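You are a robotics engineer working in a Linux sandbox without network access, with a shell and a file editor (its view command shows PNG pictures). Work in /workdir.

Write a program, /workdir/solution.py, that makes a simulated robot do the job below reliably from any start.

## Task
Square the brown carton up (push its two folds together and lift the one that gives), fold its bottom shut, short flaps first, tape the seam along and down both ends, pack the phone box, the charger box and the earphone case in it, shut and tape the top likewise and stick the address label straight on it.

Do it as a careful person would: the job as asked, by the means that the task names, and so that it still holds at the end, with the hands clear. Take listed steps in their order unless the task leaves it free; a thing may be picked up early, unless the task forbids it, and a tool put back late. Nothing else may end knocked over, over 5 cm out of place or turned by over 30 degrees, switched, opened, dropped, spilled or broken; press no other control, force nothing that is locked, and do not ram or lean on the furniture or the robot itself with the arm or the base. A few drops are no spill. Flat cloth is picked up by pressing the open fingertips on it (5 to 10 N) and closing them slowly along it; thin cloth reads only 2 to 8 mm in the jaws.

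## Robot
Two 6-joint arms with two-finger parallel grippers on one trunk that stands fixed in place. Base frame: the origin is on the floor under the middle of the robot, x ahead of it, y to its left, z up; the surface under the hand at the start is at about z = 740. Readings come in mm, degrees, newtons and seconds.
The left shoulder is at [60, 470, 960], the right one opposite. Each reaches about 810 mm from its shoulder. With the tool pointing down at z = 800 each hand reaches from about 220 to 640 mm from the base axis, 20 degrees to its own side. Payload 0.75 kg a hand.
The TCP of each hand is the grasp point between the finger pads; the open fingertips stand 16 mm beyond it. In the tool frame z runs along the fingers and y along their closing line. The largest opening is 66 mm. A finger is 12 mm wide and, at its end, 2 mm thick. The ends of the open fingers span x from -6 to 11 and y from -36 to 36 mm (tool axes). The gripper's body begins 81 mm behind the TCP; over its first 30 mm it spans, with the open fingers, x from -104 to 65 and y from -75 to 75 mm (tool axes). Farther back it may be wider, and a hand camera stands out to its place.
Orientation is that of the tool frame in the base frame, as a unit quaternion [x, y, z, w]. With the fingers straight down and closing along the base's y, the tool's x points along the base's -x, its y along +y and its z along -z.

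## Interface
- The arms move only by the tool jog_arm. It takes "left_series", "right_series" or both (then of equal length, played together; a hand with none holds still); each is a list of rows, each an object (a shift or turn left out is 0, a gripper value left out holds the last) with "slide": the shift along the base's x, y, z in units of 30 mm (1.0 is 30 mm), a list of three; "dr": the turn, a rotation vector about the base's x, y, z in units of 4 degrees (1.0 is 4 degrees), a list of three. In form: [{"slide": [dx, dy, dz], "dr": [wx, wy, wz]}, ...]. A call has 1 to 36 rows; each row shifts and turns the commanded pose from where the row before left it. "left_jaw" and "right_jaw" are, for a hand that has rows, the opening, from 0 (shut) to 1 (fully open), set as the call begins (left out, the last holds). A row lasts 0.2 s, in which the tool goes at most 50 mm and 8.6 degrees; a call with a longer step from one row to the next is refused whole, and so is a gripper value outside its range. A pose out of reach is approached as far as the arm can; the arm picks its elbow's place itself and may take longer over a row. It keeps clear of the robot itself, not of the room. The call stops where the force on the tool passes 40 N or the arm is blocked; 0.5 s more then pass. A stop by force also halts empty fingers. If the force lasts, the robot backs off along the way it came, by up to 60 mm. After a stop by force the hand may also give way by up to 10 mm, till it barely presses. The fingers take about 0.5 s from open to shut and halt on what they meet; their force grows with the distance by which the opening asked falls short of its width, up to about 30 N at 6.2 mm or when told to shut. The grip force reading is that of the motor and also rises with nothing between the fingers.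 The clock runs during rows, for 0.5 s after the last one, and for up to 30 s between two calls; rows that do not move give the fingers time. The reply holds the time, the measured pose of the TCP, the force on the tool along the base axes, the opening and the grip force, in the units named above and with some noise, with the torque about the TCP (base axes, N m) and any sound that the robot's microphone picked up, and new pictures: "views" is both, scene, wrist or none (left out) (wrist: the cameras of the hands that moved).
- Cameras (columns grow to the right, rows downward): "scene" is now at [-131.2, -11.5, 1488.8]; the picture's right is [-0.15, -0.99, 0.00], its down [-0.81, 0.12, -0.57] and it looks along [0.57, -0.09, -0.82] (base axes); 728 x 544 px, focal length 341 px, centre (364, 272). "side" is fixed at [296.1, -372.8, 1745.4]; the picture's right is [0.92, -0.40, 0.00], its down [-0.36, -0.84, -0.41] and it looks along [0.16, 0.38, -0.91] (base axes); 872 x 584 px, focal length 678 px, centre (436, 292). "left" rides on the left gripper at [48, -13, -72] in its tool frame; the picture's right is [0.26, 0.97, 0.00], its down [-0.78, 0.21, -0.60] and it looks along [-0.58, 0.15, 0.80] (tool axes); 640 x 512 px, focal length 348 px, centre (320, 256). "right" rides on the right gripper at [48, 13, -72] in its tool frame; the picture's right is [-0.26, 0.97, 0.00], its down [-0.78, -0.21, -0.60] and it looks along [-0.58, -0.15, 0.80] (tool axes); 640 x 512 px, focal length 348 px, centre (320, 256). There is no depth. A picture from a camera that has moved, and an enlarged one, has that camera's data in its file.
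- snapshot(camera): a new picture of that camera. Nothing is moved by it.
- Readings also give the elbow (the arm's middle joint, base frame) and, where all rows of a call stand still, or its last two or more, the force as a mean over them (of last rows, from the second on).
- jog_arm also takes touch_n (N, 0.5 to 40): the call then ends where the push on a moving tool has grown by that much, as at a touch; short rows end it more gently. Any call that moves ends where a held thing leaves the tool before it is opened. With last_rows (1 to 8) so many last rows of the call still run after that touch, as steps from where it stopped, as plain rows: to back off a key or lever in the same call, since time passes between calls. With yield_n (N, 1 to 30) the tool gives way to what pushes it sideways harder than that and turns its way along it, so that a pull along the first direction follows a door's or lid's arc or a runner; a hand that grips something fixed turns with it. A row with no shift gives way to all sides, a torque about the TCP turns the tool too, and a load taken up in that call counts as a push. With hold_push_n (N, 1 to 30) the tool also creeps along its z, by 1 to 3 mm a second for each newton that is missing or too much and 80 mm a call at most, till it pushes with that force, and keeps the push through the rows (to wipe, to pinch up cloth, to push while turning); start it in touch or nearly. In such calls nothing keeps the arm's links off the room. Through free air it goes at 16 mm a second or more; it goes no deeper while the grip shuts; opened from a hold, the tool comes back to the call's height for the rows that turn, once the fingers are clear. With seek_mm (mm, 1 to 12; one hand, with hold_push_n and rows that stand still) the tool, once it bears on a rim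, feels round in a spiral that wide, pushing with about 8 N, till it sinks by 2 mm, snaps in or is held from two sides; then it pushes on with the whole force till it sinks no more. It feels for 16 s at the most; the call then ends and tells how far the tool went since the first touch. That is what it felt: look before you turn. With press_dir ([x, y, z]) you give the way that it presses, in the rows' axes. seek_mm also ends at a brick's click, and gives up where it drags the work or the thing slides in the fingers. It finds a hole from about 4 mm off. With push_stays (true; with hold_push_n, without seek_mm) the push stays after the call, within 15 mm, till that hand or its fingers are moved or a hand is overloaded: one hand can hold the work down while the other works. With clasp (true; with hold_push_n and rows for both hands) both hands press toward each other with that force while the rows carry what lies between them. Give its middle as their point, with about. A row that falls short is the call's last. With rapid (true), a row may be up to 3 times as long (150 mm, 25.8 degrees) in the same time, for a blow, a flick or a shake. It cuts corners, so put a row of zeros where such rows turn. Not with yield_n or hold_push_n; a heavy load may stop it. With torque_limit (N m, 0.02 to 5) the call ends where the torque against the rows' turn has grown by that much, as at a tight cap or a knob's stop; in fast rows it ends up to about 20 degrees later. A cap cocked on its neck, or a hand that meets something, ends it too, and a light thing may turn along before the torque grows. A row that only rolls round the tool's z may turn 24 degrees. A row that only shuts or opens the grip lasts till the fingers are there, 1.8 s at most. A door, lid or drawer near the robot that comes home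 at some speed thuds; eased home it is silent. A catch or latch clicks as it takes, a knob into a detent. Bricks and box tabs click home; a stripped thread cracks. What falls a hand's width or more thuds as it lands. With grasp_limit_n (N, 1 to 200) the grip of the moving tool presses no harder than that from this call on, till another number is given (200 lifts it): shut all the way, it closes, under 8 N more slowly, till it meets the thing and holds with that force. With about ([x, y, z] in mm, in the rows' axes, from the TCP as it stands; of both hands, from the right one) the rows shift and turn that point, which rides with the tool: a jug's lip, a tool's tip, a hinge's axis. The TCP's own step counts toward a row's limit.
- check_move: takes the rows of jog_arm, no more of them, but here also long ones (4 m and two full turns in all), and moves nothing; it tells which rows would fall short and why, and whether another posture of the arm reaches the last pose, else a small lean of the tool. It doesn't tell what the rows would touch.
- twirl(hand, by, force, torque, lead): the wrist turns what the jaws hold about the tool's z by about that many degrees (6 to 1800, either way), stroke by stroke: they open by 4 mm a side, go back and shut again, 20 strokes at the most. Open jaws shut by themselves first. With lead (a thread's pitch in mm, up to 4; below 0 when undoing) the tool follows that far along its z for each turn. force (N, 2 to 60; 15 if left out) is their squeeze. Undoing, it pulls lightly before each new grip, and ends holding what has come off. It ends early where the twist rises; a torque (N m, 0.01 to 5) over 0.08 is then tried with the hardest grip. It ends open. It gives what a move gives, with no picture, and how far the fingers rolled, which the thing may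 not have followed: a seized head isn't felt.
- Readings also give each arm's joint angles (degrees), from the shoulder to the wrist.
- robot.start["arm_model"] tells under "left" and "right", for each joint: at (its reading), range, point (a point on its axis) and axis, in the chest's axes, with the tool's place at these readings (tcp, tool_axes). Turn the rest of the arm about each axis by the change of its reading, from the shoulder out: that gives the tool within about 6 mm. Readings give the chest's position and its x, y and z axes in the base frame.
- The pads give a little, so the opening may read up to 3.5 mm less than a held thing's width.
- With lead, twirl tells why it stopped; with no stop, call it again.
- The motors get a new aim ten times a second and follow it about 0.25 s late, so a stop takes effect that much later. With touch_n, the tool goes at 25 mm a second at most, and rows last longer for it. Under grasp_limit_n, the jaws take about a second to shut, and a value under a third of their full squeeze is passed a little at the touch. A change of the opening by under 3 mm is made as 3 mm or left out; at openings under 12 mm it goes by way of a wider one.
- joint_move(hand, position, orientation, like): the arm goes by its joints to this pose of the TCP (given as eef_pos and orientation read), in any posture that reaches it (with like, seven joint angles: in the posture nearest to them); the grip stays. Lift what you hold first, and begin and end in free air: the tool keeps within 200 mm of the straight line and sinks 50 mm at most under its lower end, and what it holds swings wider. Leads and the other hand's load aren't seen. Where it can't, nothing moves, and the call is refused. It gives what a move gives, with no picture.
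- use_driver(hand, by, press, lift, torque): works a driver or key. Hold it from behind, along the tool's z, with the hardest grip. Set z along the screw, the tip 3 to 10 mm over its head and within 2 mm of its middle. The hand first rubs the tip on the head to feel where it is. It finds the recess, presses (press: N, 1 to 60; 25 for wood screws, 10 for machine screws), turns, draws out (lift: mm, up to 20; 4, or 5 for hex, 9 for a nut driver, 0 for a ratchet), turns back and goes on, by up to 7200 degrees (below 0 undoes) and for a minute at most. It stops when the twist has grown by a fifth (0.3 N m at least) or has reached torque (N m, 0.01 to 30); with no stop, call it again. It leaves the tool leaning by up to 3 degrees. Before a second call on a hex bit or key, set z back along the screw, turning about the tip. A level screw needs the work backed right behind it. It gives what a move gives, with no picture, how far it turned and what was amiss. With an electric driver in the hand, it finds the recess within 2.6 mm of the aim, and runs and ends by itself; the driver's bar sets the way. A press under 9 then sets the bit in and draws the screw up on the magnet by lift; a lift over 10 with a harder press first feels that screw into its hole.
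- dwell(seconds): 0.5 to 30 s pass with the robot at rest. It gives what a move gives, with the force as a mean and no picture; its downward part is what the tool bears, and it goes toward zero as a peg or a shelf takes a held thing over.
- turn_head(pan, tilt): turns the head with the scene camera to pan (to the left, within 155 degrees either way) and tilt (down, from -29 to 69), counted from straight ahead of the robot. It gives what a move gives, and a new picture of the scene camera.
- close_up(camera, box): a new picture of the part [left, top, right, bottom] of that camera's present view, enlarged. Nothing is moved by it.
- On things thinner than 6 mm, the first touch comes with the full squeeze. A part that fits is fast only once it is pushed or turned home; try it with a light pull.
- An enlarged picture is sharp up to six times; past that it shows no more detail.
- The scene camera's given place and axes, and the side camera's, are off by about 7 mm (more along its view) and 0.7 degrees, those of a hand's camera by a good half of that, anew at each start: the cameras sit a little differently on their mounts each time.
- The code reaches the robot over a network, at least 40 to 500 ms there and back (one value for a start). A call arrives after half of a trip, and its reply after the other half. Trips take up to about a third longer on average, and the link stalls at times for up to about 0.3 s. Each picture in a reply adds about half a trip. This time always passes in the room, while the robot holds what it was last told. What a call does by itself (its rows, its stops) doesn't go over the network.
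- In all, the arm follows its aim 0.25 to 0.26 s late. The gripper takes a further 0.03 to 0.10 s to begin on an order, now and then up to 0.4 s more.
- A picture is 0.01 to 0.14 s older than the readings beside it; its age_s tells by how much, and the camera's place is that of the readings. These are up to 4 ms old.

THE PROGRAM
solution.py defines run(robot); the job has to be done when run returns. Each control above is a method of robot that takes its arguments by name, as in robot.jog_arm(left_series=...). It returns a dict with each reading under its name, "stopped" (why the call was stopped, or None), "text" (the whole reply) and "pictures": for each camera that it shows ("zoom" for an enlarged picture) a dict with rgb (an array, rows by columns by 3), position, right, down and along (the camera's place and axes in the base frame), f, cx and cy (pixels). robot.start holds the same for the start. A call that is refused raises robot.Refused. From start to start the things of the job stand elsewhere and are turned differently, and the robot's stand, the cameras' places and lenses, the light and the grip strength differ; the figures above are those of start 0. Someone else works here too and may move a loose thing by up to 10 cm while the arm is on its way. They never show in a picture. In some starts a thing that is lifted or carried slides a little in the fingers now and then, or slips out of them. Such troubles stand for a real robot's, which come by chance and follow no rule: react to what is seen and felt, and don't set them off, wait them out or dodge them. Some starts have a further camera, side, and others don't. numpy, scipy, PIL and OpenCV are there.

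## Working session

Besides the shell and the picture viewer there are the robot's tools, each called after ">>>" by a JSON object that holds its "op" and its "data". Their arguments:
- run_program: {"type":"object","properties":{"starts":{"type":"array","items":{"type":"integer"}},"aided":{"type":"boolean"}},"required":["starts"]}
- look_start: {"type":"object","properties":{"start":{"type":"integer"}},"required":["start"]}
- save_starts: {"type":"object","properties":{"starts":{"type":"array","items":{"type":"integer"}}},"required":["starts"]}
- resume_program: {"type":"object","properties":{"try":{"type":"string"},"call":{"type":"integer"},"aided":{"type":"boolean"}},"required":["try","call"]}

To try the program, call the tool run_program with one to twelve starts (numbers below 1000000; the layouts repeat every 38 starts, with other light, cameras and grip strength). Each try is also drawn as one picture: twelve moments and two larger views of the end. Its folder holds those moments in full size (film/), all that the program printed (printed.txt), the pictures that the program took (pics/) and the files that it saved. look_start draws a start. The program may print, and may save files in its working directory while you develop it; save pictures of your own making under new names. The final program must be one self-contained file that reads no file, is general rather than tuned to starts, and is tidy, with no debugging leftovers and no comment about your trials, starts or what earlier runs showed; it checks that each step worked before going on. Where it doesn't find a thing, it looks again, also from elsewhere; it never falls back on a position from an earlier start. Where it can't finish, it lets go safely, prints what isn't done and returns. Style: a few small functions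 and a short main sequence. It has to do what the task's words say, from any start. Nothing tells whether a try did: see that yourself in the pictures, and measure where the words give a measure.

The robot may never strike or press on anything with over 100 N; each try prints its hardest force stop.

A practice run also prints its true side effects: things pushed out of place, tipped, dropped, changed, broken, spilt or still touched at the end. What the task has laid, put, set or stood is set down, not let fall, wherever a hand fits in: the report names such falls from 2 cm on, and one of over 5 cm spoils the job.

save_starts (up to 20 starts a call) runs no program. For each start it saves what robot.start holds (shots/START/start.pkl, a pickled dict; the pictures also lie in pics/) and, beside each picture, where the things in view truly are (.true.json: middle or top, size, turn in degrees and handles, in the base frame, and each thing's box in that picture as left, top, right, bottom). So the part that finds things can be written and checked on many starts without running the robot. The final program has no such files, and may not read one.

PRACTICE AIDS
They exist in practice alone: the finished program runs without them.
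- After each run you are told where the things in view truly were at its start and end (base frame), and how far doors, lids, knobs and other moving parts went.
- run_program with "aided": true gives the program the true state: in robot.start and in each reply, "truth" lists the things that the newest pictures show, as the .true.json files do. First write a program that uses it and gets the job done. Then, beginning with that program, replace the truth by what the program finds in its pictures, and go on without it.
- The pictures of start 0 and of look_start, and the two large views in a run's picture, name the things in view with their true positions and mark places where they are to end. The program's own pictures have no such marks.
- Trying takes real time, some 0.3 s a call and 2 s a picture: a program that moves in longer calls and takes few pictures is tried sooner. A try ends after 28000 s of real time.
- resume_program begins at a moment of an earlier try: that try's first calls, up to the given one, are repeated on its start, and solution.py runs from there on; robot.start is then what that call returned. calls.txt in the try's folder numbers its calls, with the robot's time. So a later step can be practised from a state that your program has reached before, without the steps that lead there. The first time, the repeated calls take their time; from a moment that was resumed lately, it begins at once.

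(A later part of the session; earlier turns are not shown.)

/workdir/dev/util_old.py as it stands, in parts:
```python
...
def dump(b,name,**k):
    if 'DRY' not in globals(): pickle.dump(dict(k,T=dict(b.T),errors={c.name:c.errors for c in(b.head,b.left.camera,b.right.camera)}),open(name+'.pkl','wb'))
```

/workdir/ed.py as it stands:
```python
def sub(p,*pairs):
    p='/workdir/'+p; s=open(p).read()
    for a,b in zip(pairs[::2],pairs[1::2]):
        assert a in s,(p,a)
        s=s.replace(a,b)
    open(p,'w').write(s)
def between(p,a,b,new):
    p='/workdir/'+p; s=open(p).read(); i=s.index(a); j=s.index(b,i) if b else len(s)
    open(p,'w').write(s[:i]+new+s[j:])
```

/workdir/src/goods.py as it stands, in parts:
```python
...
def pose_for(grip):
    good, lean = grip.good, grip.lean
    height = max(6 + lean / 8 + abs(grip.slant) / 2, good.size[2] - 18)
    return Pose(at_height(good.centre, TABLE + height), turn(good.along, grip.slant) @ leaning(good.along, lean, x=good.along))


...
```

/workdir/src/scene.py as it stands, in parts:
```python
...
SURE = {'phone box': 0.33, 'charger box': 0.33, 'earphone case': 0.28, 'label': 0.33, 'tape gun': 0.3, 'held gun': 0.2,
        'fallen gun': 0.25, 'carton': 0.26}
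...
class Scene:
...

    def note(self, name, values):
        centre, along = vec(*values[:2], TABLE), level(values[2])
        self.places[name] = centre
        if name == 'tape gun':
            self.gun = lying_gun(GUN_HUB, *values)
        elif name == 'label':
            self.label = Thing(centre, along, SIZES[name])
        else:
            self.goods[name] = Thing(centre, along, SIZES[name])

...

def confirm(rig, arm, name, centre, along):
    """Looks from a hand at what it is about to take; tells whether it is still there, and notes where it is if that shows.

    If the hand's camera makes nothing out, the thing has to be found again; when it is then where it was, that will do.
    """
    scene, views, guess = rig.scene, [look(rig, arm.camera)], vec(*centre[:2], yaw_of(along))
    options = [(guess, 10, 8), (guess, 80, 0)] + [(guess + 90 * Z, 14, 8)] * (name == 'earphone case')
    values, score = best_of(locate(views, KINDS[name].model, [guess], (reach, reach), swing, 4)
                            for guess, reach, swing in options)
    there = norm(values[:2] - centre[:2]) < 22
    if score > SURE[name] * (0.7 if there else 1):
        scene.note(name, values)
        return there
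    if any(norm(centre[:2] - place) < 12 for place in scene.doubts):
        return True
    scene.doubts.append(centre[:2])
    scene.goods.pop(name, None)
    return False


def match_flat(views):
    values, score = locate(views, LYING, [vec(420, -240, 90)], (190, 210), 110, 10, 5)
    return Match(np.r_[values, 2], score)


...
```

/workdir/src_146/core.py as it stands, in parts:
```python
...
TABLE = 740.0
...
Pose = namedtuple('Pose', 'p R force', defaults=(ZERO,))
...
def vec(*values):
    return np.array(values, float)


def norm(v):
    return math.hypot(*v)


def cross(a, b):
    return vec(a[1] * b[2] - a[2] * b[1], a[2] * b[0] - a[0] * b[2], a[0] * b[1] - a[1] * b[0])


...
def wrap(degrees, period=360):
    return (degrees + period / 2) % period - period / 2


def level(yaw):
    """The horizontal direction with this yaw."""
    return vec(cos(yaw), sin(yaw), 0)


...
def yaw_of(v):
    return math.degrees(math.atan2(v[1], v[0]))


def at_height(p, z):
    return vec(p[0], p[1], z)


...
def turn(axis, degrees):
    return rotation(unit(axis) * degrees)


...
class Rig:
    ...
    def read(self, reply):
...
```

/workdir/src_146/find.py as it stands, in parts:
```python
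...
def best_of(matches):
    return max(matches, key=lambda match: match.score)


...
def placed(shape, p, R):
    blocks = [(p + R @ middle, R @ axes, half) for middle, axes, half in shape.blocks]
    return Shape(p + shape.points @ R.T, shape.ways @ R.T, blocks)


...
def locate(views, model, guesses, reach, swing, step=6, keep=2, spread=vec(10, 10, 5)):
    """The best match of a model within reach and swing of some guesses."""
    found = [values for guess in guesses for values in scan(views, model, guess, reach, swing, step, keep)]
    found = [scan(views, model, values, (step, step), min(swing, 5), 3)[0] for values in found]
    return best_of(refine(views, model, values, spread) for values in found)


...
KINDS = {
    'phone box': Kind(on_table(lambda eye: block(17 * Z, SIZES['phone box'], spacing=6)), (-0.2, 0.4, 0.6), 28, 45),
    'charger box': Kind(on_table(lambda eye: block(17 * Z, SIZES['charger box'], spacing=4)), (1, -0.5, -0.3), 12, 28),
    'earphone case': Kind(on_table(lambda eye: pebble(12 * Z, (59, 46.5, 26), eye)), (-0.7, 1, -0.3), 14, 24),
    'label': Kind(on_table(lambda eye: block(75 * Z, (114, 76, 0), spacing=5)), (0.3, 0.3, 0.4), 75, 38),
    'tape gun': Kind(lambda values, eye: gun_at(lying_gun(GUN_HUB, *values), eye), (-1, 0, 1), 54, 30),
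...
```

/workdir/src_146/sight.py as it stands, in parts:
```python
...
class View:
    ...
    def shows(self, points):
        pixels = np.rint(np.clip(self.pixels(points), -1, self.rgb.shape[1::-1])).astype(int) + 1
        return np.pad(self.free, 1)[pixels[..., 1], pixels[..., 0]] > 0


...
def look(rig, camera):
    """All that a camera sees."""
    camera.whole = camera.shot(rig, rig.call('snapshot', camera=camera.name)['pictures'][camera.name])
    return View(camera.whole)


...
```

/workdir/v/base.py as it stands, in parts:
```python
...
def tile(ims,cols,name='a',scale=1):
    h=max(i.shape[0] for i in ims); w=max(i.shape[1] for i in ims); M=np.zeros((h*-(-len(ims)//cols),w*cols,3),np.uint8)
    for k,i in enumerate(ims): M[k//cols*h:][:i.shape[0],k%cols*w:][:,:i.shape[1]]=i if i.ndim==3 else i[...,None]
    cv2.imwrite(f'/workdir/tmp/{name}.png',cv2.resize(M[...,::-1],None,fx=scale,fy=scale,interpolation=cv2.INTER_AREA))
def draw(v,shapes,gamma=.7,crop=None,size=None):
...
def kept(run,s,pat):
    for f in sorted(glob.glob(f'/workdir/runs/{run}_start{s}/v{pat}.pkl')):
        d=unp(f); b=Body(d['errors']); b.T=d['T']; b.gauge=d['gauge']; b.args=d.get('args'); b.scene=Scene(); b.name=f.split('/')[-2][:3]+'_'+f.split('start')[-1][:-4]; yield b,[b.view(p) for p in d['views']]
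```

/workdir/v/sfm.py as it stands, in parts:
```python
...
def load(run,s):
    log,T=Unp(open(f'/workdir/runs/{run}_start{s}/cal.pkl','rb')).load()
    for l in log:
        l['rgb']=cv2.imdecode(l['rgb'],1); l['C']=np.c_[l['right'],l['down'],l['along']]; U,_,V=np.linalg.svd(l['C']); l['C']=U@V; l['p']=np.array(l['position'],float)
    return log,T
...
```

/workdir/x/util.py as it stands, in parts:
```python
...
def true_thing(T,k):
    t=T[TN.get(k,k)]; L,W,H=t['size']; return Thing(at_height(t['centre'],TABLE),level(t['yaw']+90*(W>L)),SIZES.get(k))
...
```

View /workdir/tmp/a.png

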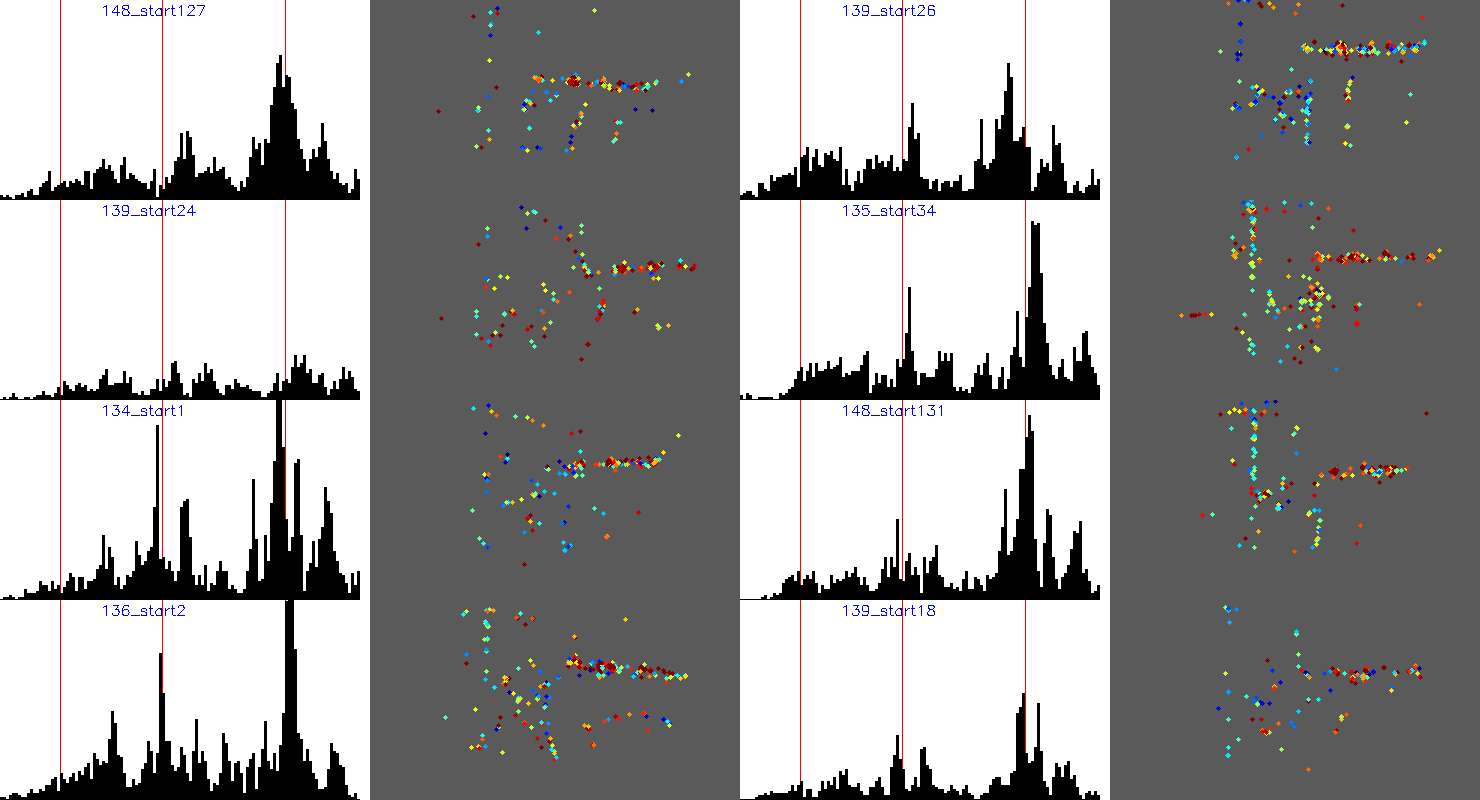

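```bash
cd /workdir && cat > tmp/e.py <<'EOF'
from ed import *
between('src/scene.py','def confirm(','def match_flat(','''def match_close(views, name, centre, along):
    """The best match of a thing from close by, where a few mm of error in the hand's height show; that is the last value."""
    def model(values, eye):
        return placed(KINDS[name].model(values[:3], eye - values[3] * Z), values[3] * Z, np.eye(3))

    options = [(0, 0, 80, 0), (0, 0, 10, 8)] + [(90, 0, 14, 8)] * (name == 'earphone case')
    options += [(0, error, 10, 8) for error in (-7, 4) if 'box' in name]
    return best_of(locate(views, model, [vec(*centre[:2], yaw_of(along) + twist, error)], (reach, reach), swing, 4,
                          spread=vec(10, 10, 5, 3 if 'box' in name else 0.01)) for twist, error, reach, swing in options)


def confirm(rig, arm, name, centre, along):
    """Looks from a hand at what it is about to take; tells whether it is still there, and notes where it is if that shows.

    If the hand's camera makes nothing out, the thing has to be found again; when it is then where it was, that will do.
    """
    scene, (values, score) = rig.scene, match_close([look(rig, arm.camera)], name, centre, along)
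    there = norm(values[:2] - centre[:2]) < 22
    if score > SURE[name] * (0.7 if there else 1):
        scene.note(name, values[:3], values[3])
        return there
    if any(norm(centre[:2] - place) < 12 for place in scene.doubts):
        return True
    scene.doubts.append(centre[:2])
    scene.goods.pop(name, None)
    return False


''')
sub('src/scene.py',"    def note(self, name, values):\n        centre, along = vec(*values[:2], TABLE), level(values[2])","    def note(self, name, values, height=0.0):\n        centre, along = vec(*values[:2], TABLE + height), level(values[2])")
EOF
PYTHONPATH=. python3 tmp/e.py; cat x/load.py; cat > tmp/cf.py <<'EOF'
exec(open('/workdir/v/base.py').read())
NM={'phon':'phone box','char':'charger box'}; out=[]
for d in sorted(glob.glob('runs/13[4569]_start*')+glob.glob('runs/14[28]_start*'))[int(sys.argv[1])::2]:
    for b,vs in kept(d[5:8],d.split('start')[1],'*_c[pc]h??'):
        k=NM[b.name[-4:]]
        if k not in b.T: continue
        t=true_thing(b.T,k); c,a=b.args; g=vec(*c[:2],yaw_of(a)); B=np.c_[t.along,cross(Z,t.along)][:2]
        old=best_of(locate(vs,KINDS[k].model,[g],(r,r),s,4) for r,s in((10,8),(80,0))); t0=time.time(); new=match_close(vs,k,c,a)
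        out.append((b.name,k,vs[0].p[2],[np.r_[(m.values[:2]-t.centre[:2]-b.gauge[:2])@B,wrap(m.values[2]-yaw_of(t.along),180),m.score*100] for m in(old,new)],new.values[3],time.time()-t0))
pickle.dump(out,open(f'tmp/cf{sys.argv[1]}.pkl','wb'))
EOF
time (python3 tmp/cf.py 0 & python3 tmp/cf.py 1; wait)
```

```text
import sys,pickle,io,glob,types,numpy as np
G={'__name__':'sol','DRY':1}
exec(''.join(open(f'/workdir/src/{n}.py').read()+'\n' for n in open('/workdir/src/ORDER').read().split())+open('/workdir/x/util.py').read()+'STATE=""\n'+open('/workdir/x/wrap.py').read(),G)
globals().update({k:v for k,v in G.items() if k!='__name__'})
def rec(run,s="*"): return Unp(open(glob.glob(f"/workdir/runs/{run:03d}_start{s}")[0]+"/rec.pkl","rb")).load()
sys.modules['<run_path>']=types.ModuleType('<run_path>')
def states(run,s="*"):
    log=pickle.load(open(glob.glob(f"/workdir/runs/{run:03d}_start{s}")[0]+"/state.pkl","rb"))
    return {n:Unp(io.BytesIO(v)).load() for n,v in log.items()}
def jac(a,q):
    t0=a.tcp(q); J=[]
    for i in range(6):
        t=a.tcp(q+0.01*np.eye(6)[i]); J.append(np.r_[(t.p-t0.p)/1000,np.radians(turn_between(t0.R,t.R))]/np.radians(0.01))
    return np.array(J)
real	2m46.606s
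user	5m14.995s
sys	0m10.002s
```

```bash
cd /workdir && cat > tmp/cf2.py <<'EOF'
import pickle,numpy as np
np.set_printoptions(precision=1,suppress=True,linewidth=200)
o=sorted(pickle.load(open('tmp/cf0.pkl','rb'))+pickle.load(open('tmp/cf1.pkl','rb')),key=lambda r:r[0])
for k in('phone box','charger box'):
    r=[x for x in o if x[1]==k and abs(x[3][1][:2]).max()<25]; E=np.array([x[3] for x in r]); z=np.array([x[4] for x in r])
    print(k,len(r),'rms old',np.sqrt((E[:,0,:3]**2).mean(0)),'new',np.sqrt((E[:,1,:3]**2).mean(0)),'score',E[:,:,3].mean(0),E[:,:,3].min(0),'z',z.mean().round(1),z.std().round(1),'t',np.mean([x[5] for x in r]).round(1))
    P=[(a,b) for a,b in zip(r,r[1:]) if a[0][:7]==b[0][:7] and int(b[0].split('/v')[1][:3])-int(a[0].split('/v')[1][:3])<6]
    D=np.array([np.subtract(b[3],a[3]) for a,b in P]); print('  step rms old',np.sqrt((D[:,0,:3]**2).mean(0)),'new',np.sqrt((D[:,1,:3]**2).mean(0)),'max',abs(D[:,:,1]).max(0),'dz',np.std([b[4]-a[4] for a,b in P]).round(1))
for x in o:
    if abs(x[3][0][1]-x[3][1][1])>2 or abs(x[4]+1.5)>5.5: print(x[0],round(x[2]),*x[3],round(x[4],1))
EOF
python3 tmp/cf2.py
```

```text
phone box 148 rms old [4.7 2.7 0.9] new [2.1 2.1 0.8] score [44.1 52.2] [23.8 45.5] z -1.9 2.7 t 0.2
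  step rms old [2.  3.7 0.4] new [2.6 1.7 0.1] max [16.2 14.3] dz 1.5
charger box 94 rms old [2.1 1.3 0.7] new [2.1 1.4 0.6] score [46.7 55.4] [25.  33.4] z -1.9 1.8 t 0.2
  step rms old [0.8 0.7 0.6] new [0.7 0.4 0.2] max [3.  1.2] dz 0.4
134_1/v429_cphon 858 [ 6.9 -2.3 -0.2 29.1] [-1.7 -0.1 -0.2 45.5] -4.8
135_13/v333_cphon 907 [-130.3  -81.8   82.4   25.2] [-134.4 -113.1   82.5   27. ] 2.8
136_17/v356_cphon 859 [-1.1 -1.1 -0.2 44.9] [14.  -3.2 -0.4 59.4] 8.7
139_20/v388_cphon 860 [-0.8 -0.1  0.7 47.3] [  2.4 -14.1   0.9  48.8] 1.6
139_26/v396_cchar 867 [12.6 -1.4  0.1 25.5] [ 3.6 -3.8  0.2 54.1] -7.1
148_127/v084_cphon 875 [-11.6   3.6  -1.5  27.5] [-2.   0.6 -1.6 50.5] -6.8
148_127/v096_cphon 912 [-9.6  1.2 -1.  27.2] [ 1.4  1.1 -0.8 55.5] -8.1
148_127/v101_cphon 863 [-13.2   4.7  -0.7  27.7] [-0.5  1.  -0.7 49.6] -7.3
148_127/v397_cphon 862 [-15.5   9.5  -1.1  26.2] [-1.   5.  -1.  48.3] -8.5
148_127/v421_cphon 910 [-9.1  5.9 -1.8 31.5] [ 0.9  3.1 -1.4 53.3] -7.1
148_127/v426_cphon 864 [-14.4 -10.3  -1.7  27.8] [-0.3  3.8 -1.7 47.4] -7.8
148_127/v447_cphon 913 [-9.8  3.8 -1.6 27.2] [ 0.9  4.  -1.6 53.4] -7.6
148_127/v451_cphon 863 [-13.7  -9.7  -1.6  32.2] [ 0.   4.6 -1.8 47.6] -7.4
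148_127/v474_cphon 863 [-13.7  -9.4  -2.2  27.6] [ 0.7  4.5 -1.6 46.7] -7.9
148_127/v495_cphon 912 [-8.9  5.5 -2.2 32.1] [ 1.1  3.2 -1.5 53.8] -7.2
148_127/v497_cphon 863 [-13.6  -9.7  -2.2  27.9] [ 0.5  4.3 -1.6 46.6] -7.8
148_127/v518_cphon 912 [-9.8  6.7 -1.9 30.2] [-0.5  4.4 -1.6 53.3] -6.8
148_127/v523_cphon 862 [-13.3   8.9  -1.9  26.6] [-0.1  4.7 -1.6 47. ] -7.6
148_127/v548_cphon 913 [-10.2   5.5  -3.1  28.8] [-0.8  3.9 -1.5 51.4] -7.1
148_127/v550_cphon 863 [-13.2   8.4  -1.9  23.8] [ 0.2  4.2 -1.7 45.8] -7.8
148_131/v335_cphon 863 [ 1.4 -0.4  0.2 38.8] [12.3 -2.1 -0.2 46.2] 6.5
```

```bash
cd /workdir && cat > tmp/ov.py <<'EOF'
exec(open('/workdir/v/base.py').read())
ims=[]
for run,s,n in (('136',17,356),('139',20,388),('148',131,335)):
  for b,vs in kept(run,s,f'{n}_cphon'):
    m=match_close(vs,'phone box',*b.args); t=true_thing(b.T,'phone box'); M0=KINDS['phone box'].model; M=lambda v,eye: placed(M0(v[:3],eye-v[3]*Z),v[3]*Z,np.eye(3))
    g=vec(*b.args[0][:2],yaw_of(b.args[1]),0)
    print(b.name,[(z,(r.values-g).round(1).tolist(),round(r.score*100)) for z in (-7,-3,0,4) for r in [locate(vs,M,[g+(0,0,0,z)],(10,10),8,4,spread=vec(10,10,5,3))]])
    ims.append(draw(vs[0],[(M,m.values),(M,g)]))
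tile(ims,3,scale=.8)
EOF
python3 tmp/ov.py
```

```text
136_17/v356_cphon [(-7, [13.5, 3.5, -0.0, -7.7], 23), (-3, [1.0, 0.1, -0.1, -0.3], 45), (0, [0.9, 0.1, -0.0, -0.2], 45), (4, [-14.6, 2.1, -0.2, 8.7], 59)]
139_20/v388_cphon [(-7, [1.7, 0.5, 0.0, -0.6], 47), (-3, [1.6, 0.4, 0.1, -0.5], 48), (0, [1.4, 0.4, 0.0, -0.4], 48), (4, [0.8, 0.4, 0.0, -0.2], 48)]
148_131/v335_cphon [(-7, [2.3, 0.4, 0.1, -1.8], 45), (-3, [2.1, 0.4, 0.1, -1.6], 45), (0, [1.8, 0.4, 0.1, -1.4], 45), (4, [-11.5, 2.1, -0.3, 6.5], 46)]
```

View /workdir/tmp/a.png

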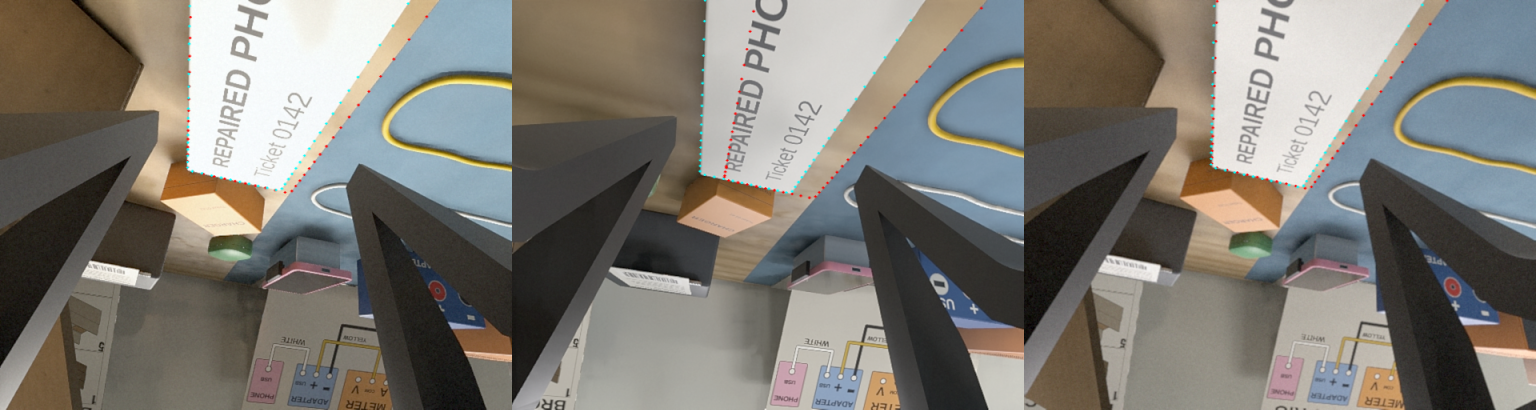

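```bash
cd /workdir && cat > tmp/e.py <<'EOF'
from ed import *
between('src/scene.py','def match_close(','def confirm(','''def match_close(views, name, centre, along):
    """The best match of a thing from close by, where an error in the hand's height shows on a box; that is the last value."""
    def model(values, eye):
        return placed(KINDS[name].model(values[:3], eye - values[3] * Z), values[3] * Z, np.eye(3))

    def within(reach, swing, *changes):
        guesses = [vec(*centre[:2], yaw_of(along), centre[2] - TABLE) + (0, 0, *change) for change in ((0, 0), *changes)]
        return locate(views, model, guesses, (reach, reach), swing, 4, spread=vec(10, 10, 5, 3 if 'box' in name else 0.01))

    if name == 'earphone case':
        near = within(12, 8, (90, 0))
    else:
        near = within(10, 8, *[(0, -7), (0, 4)] * int('box' in name and centre[2] == TABLE))
    far = within(80, 0)
    return far if far.score > near.score + 0.06 else near


''')
sub('src/goods.py',"    return Pose(at_height(good.centre, TABLE + height), turn(","    return Pose(good.centre + height * Z, turn(")
EOF
PYTHONPATH=. python3 tmp/e.py; cat > tmp/cf.py <<'EOF'
exec(open('/workdir/v/base.py').read())
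NM={'phon':'phone box','char':'charger box'}; out=[]
for d in sorted(glob.glob('runs/13[4569]_start*')+glob.glob('runs/14[28]_start*'))[int(sys.argv[1])::2]:
    last=-99,None
    for b,vs in kept(d[5:8],d.split('start')[1],'*_c[pc]h??'):
        k=NM[b.name[-4:]]; n=int(b.name.split('/v')[1][:3])
        if k not in b.T: continue
        t=true_thing(b.T,k); c,a=b.args; g=vec(*c[:2],yaw_of(a)); B=np.c_[t.along,cross(Z,t.along)][:2]
        if n-last[0]<6: v=last[1].values; c,a=vec(*v[:2],TABLE+v[3]),level(v[2])
        old=best_of(locate(vs,KINDS[k].model,[g],(r,r),s,4) for r,s in((10,8),(80,0))); t0=time.time(); new=match_close(vs,k,c,a); last=n,new
        out.append((b.name,k,vs[0].p[2],[np.r_[(m.values[:2]-t.centre[:2]-b.gauge[:2])@B,wrap(m.values[2]-yaw_of(t.along),180),m.score*100] for m in(old,new)],new.values[3],time.time()-t0))
pickle.dump(out,open(f'tmp/cf{sys.argv[1]}.pkl','wb'))
EOF
(python3 tmp/cf.py 0 & python3 tmp/cf.py 1; wait); python3 tmp/cf2.py | grep -v 148_127/v[45]
```

```text
phone box 148 rms old [4.7 2.7 0.9] new [1.4 1.8 0.8] score [44.1 52.1] [23.8 44.8] z -2.0 2.5 t 0.2
  step rms old [2.  3.7 0.4] new [0.9 0.3 0.1] max [16.2  1.6] dz 0.5
charger box 94 rms old [2.1 1.3 0.7] new [2.1 1.4 0.6] score [46.7 55.3] [25.  33.7] z -1.9 1.8 t 0.2
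  step rms old [0.8 0.7 0.6] new [0.6 0.3 0.2] max [3.  1.1] dz 0.4
134_1/v429_cphon 858 [ 6.9 -2.3 -0.2 29.1] [-1.7 -0.1 -0.1 45.6] -4.8
135_13/v327_cphon 858 [-66.4 -43.2  86.3  26.2] [-129.4 -108.    89.9   22.5] 1.2
135_13/v333_cphon 907 [-130.3  -81.8   82.4   25.2] [-134.4 -113.1   82.5   27. ] 2.8
135_13/v338_cphon 864 [-67.1 -42.2  87.1  27.2] [-129.  -107.2  -89.6   15.1] 3.1
135_13/v360_cphon 863 [-71.4 -86.8 -88.6  30.5] [-123.7 -136.2   73.7   23.9] 1.8
139_26/v396_cchar 867 [12.6 -1.4  0.1 25.5] [ 3.6 -3.9  0.2 53.9] -7.1
148_127/v084_cphon 875 [-11.6   3.6  -1.5  27.5] [-1.9  0.6 -1.6 50.6] -6.8
148_127/v096_cphon 912 [-9.6  1.2 -1.  27.2] [ 1.4  1.1 -0.8 55.5] -8.1
148_127/v101_cphon 863 [-13.2   4.7  -0.7  27.7] [-0.5  1.  -0.6 49.7] -7.3
148_127/v397_cphon 862 [-15.5   9.5  -1.1  26.2] [-0.9  5.  -1.  48.2] -8.5
```

```bash
cd /workdir && wc -l src/* && ls runs | tail -30
```

```text
     1 src/ORDER
   444 src/core.py
   267 src/find.py
   243 src/flaps.py
    31 src/flip.py
   257 src/goods.py
    68 src/job.py
    97 src/label.py
   230 src/scene.py
   263 src/sight.py
   183 src/square.py
   370 src/tape.py
  2454 total
141_start83
141_start84
141_start85
141_start86
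141_start88
141_start90
141_start95
141_start98
142_start84
143_start84
144_start84
145_start84
146_start116
146_start119
146_start120
146_start122
146_start125
146_start127
146_start130
146_start131
146_start132
146_start134
146_start148
146_start149
147_start17
148_start122
148_start127
148_start131
148_start148
148_start23
```

```bash
cd /workdir && cat src/label.py && cat src/job.py
```

```text
# ---------------------------------------------------------------- label

PINCHED = SIZES['label'][0] / 2 - 14        # how far from its middle the fingertips take the label
# The left hand on the label's free end: which way up it is, how far it is swung round in the label's plane, and its slope.
Pinch = namedtuple('Pinch', 'roll swing slope')


def on_label(pinch, point, along, slope):
    """The fingertips at a point of the label, whose end they hold bent up by slope."""
    across = cross(Z, along)
    return Pose(point, turn(across, slope) @ turn(Z, pinch.swing) @ frame(along, x=across * pinch.roll))


def peeling(pinch, label):
    """The left hand's poses before the label's free end, round it, and having drawn the label off."""
    at = on_label(pinch, label.centre + Z * label.size[2] - label.along * PINCHED, label.along, pinch.slope)
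    return shifted(at, -26 * label.along), at, shifted(at, -30 * label.along + 40 * Z), shifted(at, -35 * label.along + 120 * Z)


def label_place(box):
    return box.top + Z * CARD / 2 + cross(Z, box.along) * 28


def laying(pinch, box, height=0.0, back=0.0):
    slope = math.degrees(math.asin(min(0.7, 0.42 / cos(pinch.swing))))
    return on_label(pinch, label_place(box) + box.along * (PINCHED + back) + Z * height, -box.along, slope)


def choose_pinch(rig):
    """The flattest way to take the label that keeps the hand off the carton and serves to lay it, too."""
    hand, scene = rig.left, rig.scene
    options = map(Pinch._make, product((1, -1), range(-60, 31, 10), range(20, 61, 5)))
    for pinch in sorted(options, key=lambda pinch: pinch.slope + 0.4 * abs(pinch.swing)):
        poses = peeling(pinch, scene.label)
        if (all(map(hand.reaches, (*poses, laying(pinch, scene.box), laying(pinch, scene.box, 100, 60))))
                and min(hand.clearance(pose, [scene.carton], 36) for pose in poses) > 12):
            return pinch
    raise Trouble('the label is out of reach')


def take_label(rig):
    hand = rig.left
    for _ in range(4):
        label, pinch = rig.scene.label, choose_pinch(rig); 'DRY' in globals() or print(pinch)
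        rig.swing({hand: hand.raised(peeling(pinch, label)[0], 80)}, jaws={hand: 50})
        if confirm(rig, hand, 'label', label.centre, label.along):
            before, at, *off = peeling(pinch, rig.scene.label)
            rig.reach({hand: before}, jaws={hand: 36})
            rig.reach({hand: at}, speed=10); lsee(rig,'at')
            rig.grip(hand, 0)
            rig.move({hand: off[0]}, speed=6); lsee(rig,'pull')
            rig.move({hand: off[1]}, speed=10); lsee(rig,'off')
            return pinch
        find(rig, 'label')
    raise Trouble('the label cannot be picked up')


def dab(rig, box, places):
    """Presses the label on with the right hand's fingertips, at these places along it."""
    def pose(along, height=0.0, force=0.0):
        return Pose(label_place(box) + box.along * along + Z * (height + 2), leaning(-box.along, 25, x=-box.along), -force * Z)

    for along in places:
        if norm(rig.right.target.p - pose(along).p) > 60:
            rig.swing({rig.right: pose(along, 60)}, jaws={rig.right: 36})
        rig.reach({rig.right: pose(along, 12)}, speed=15)
        rig.move({rig.right: [pose(along, 0, 2), pose(along, 0, 7), pose(along, 0, 7), pose(along), pose(along, 12)]}, speed=8)


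def lay_label(rig, pinch):
    """Lets the label's hanging end down on the carton, and presses it on from there."""
    left, box = rig.left, rig.scene.box
    rig.swing({left: laying(pinch, box, 110)})
    rig.reach({left: laying(pinch, box, 75)}); lsee(rig,'over')
    rig.move({left: [laying(pinch, box, *stop) for stop in ((50, 10), (30, 4), (10, 1))]}, speed=8); lsee(rig,'10')
    dab(rig, box, (-49, -35, -21, -7)); lsee(rig,'dabbed')
    rig.move({left: laying(pinch, box, 16, 1)}, jaws={left: 14}, rest=3)
    rig.move({left: laying(pinch, box, 18, 45)}, speed=6); lsee(rig,'out')
    rig.move({left: laying(pinch, box, 100, 60)})
    dab(rig, box, (7, 21, 35, 49)); lsee(rig,'done')


def label_on(rig, box):
    """Looks whether the label lies straight on the carton."""
    def model(values, eye):
        return block(vec(*values[:2], box.top[2] + CARD / 2), (*SIZES['label'][:2], 0), turn(Z, values[2]), 5)

    guess = vec(*label_place(box)[:2], yaw_of(box.along))
    values = make_sure(rig, 'label', box.top, 160, lambda views: locate(views, model, [guess], (30, 30), 25, 4)); pr('label',values-guess)
    return abs(wrap(values[2] - guess[2])) < 6


def stick_label(rig):
    find(rig, 'label')
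    lay_label(rig, take_label(rig))
    if not label_on(rig, find_box(rig, rig.scene.box)):
        raise Trouble('the label is not straight')
# ---------------------------------------------------------------- the job

def let_go(rig):
    """Sets down what the hands still hold, and draws them back from what they touch."""
    for arm in rig.arms:
        with suppress(Trouble):
            if arm.load:
                rig.feel({arm: -Z}, most=arm.pose.p[2] - TABLE)
        arm.release()
        with suppress(Trouble):
            rig.move({arm: arm.pose}, jaws={arm: max(30, arm.width + 12)}, rest=3, grasp_limit_n=200)
            if arm.pose.p[2] < TABLE + 260:
                rig.move({arm: [arm.raised(backed_off(arm.pose, 30), 20), arm.raised(backed_off(arm.pose, 60), 70)]}, speed=15)
    with suppress(Trouble):
        rig.retire()


def find_carton(rig):
    scene = rig.scene
    if scene.box:
        find_box(rig, scene.box._replace(taped=False), *SIDES)
    elif scene.carton:
        find_loose_carton(rig)
        for name in STOWAGE:
            find(rig, name)


def look_again(rig):
    """Finds the carton after trouble, and brings the tape gun back if it was dropped."""
    find_carton(rig)
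    if rig.scene.gun_home:
        bring_gun_home(rig)
        find_carton(rig)


def attempt(rig, step):
    """Tells whether a step worked; after trouble it is taken up again from what is then seen."""
    for retry in range(4):
        try:
            if retry:
                look_again(rig)
            step(rig)
            return True
        except Exception as trouble:
            print(f'Trouble: {trouble}'); dev_trouble(rig,trouble)
            let_go(rig)
    return False


STEPS = {
    'calibrate the arms': calibrate,
    'find the things': survey,
    'square the carton up': square_up,
    'shut and tape its bottom': lambda rig: seal(rig, fold_bottom),
    'turn it over': turn_over,
    **{f'pack the {name}': partial(pack_good, name=name) for name in STOWAGE},
    'shut and tape its top': lambda rig: seal(rig, fold_top),
    'stick the label on': stick_label,
}


def run(robot):
    rig = Rig(robot)
    for done, step in enumerate(STEPS.values()):
        if not attempt(rig, step):
            print('Not done: ' + ', '.join(list(STEPS)[done:]))
            return
    print('The carton is packed, taped and labelled.')
```

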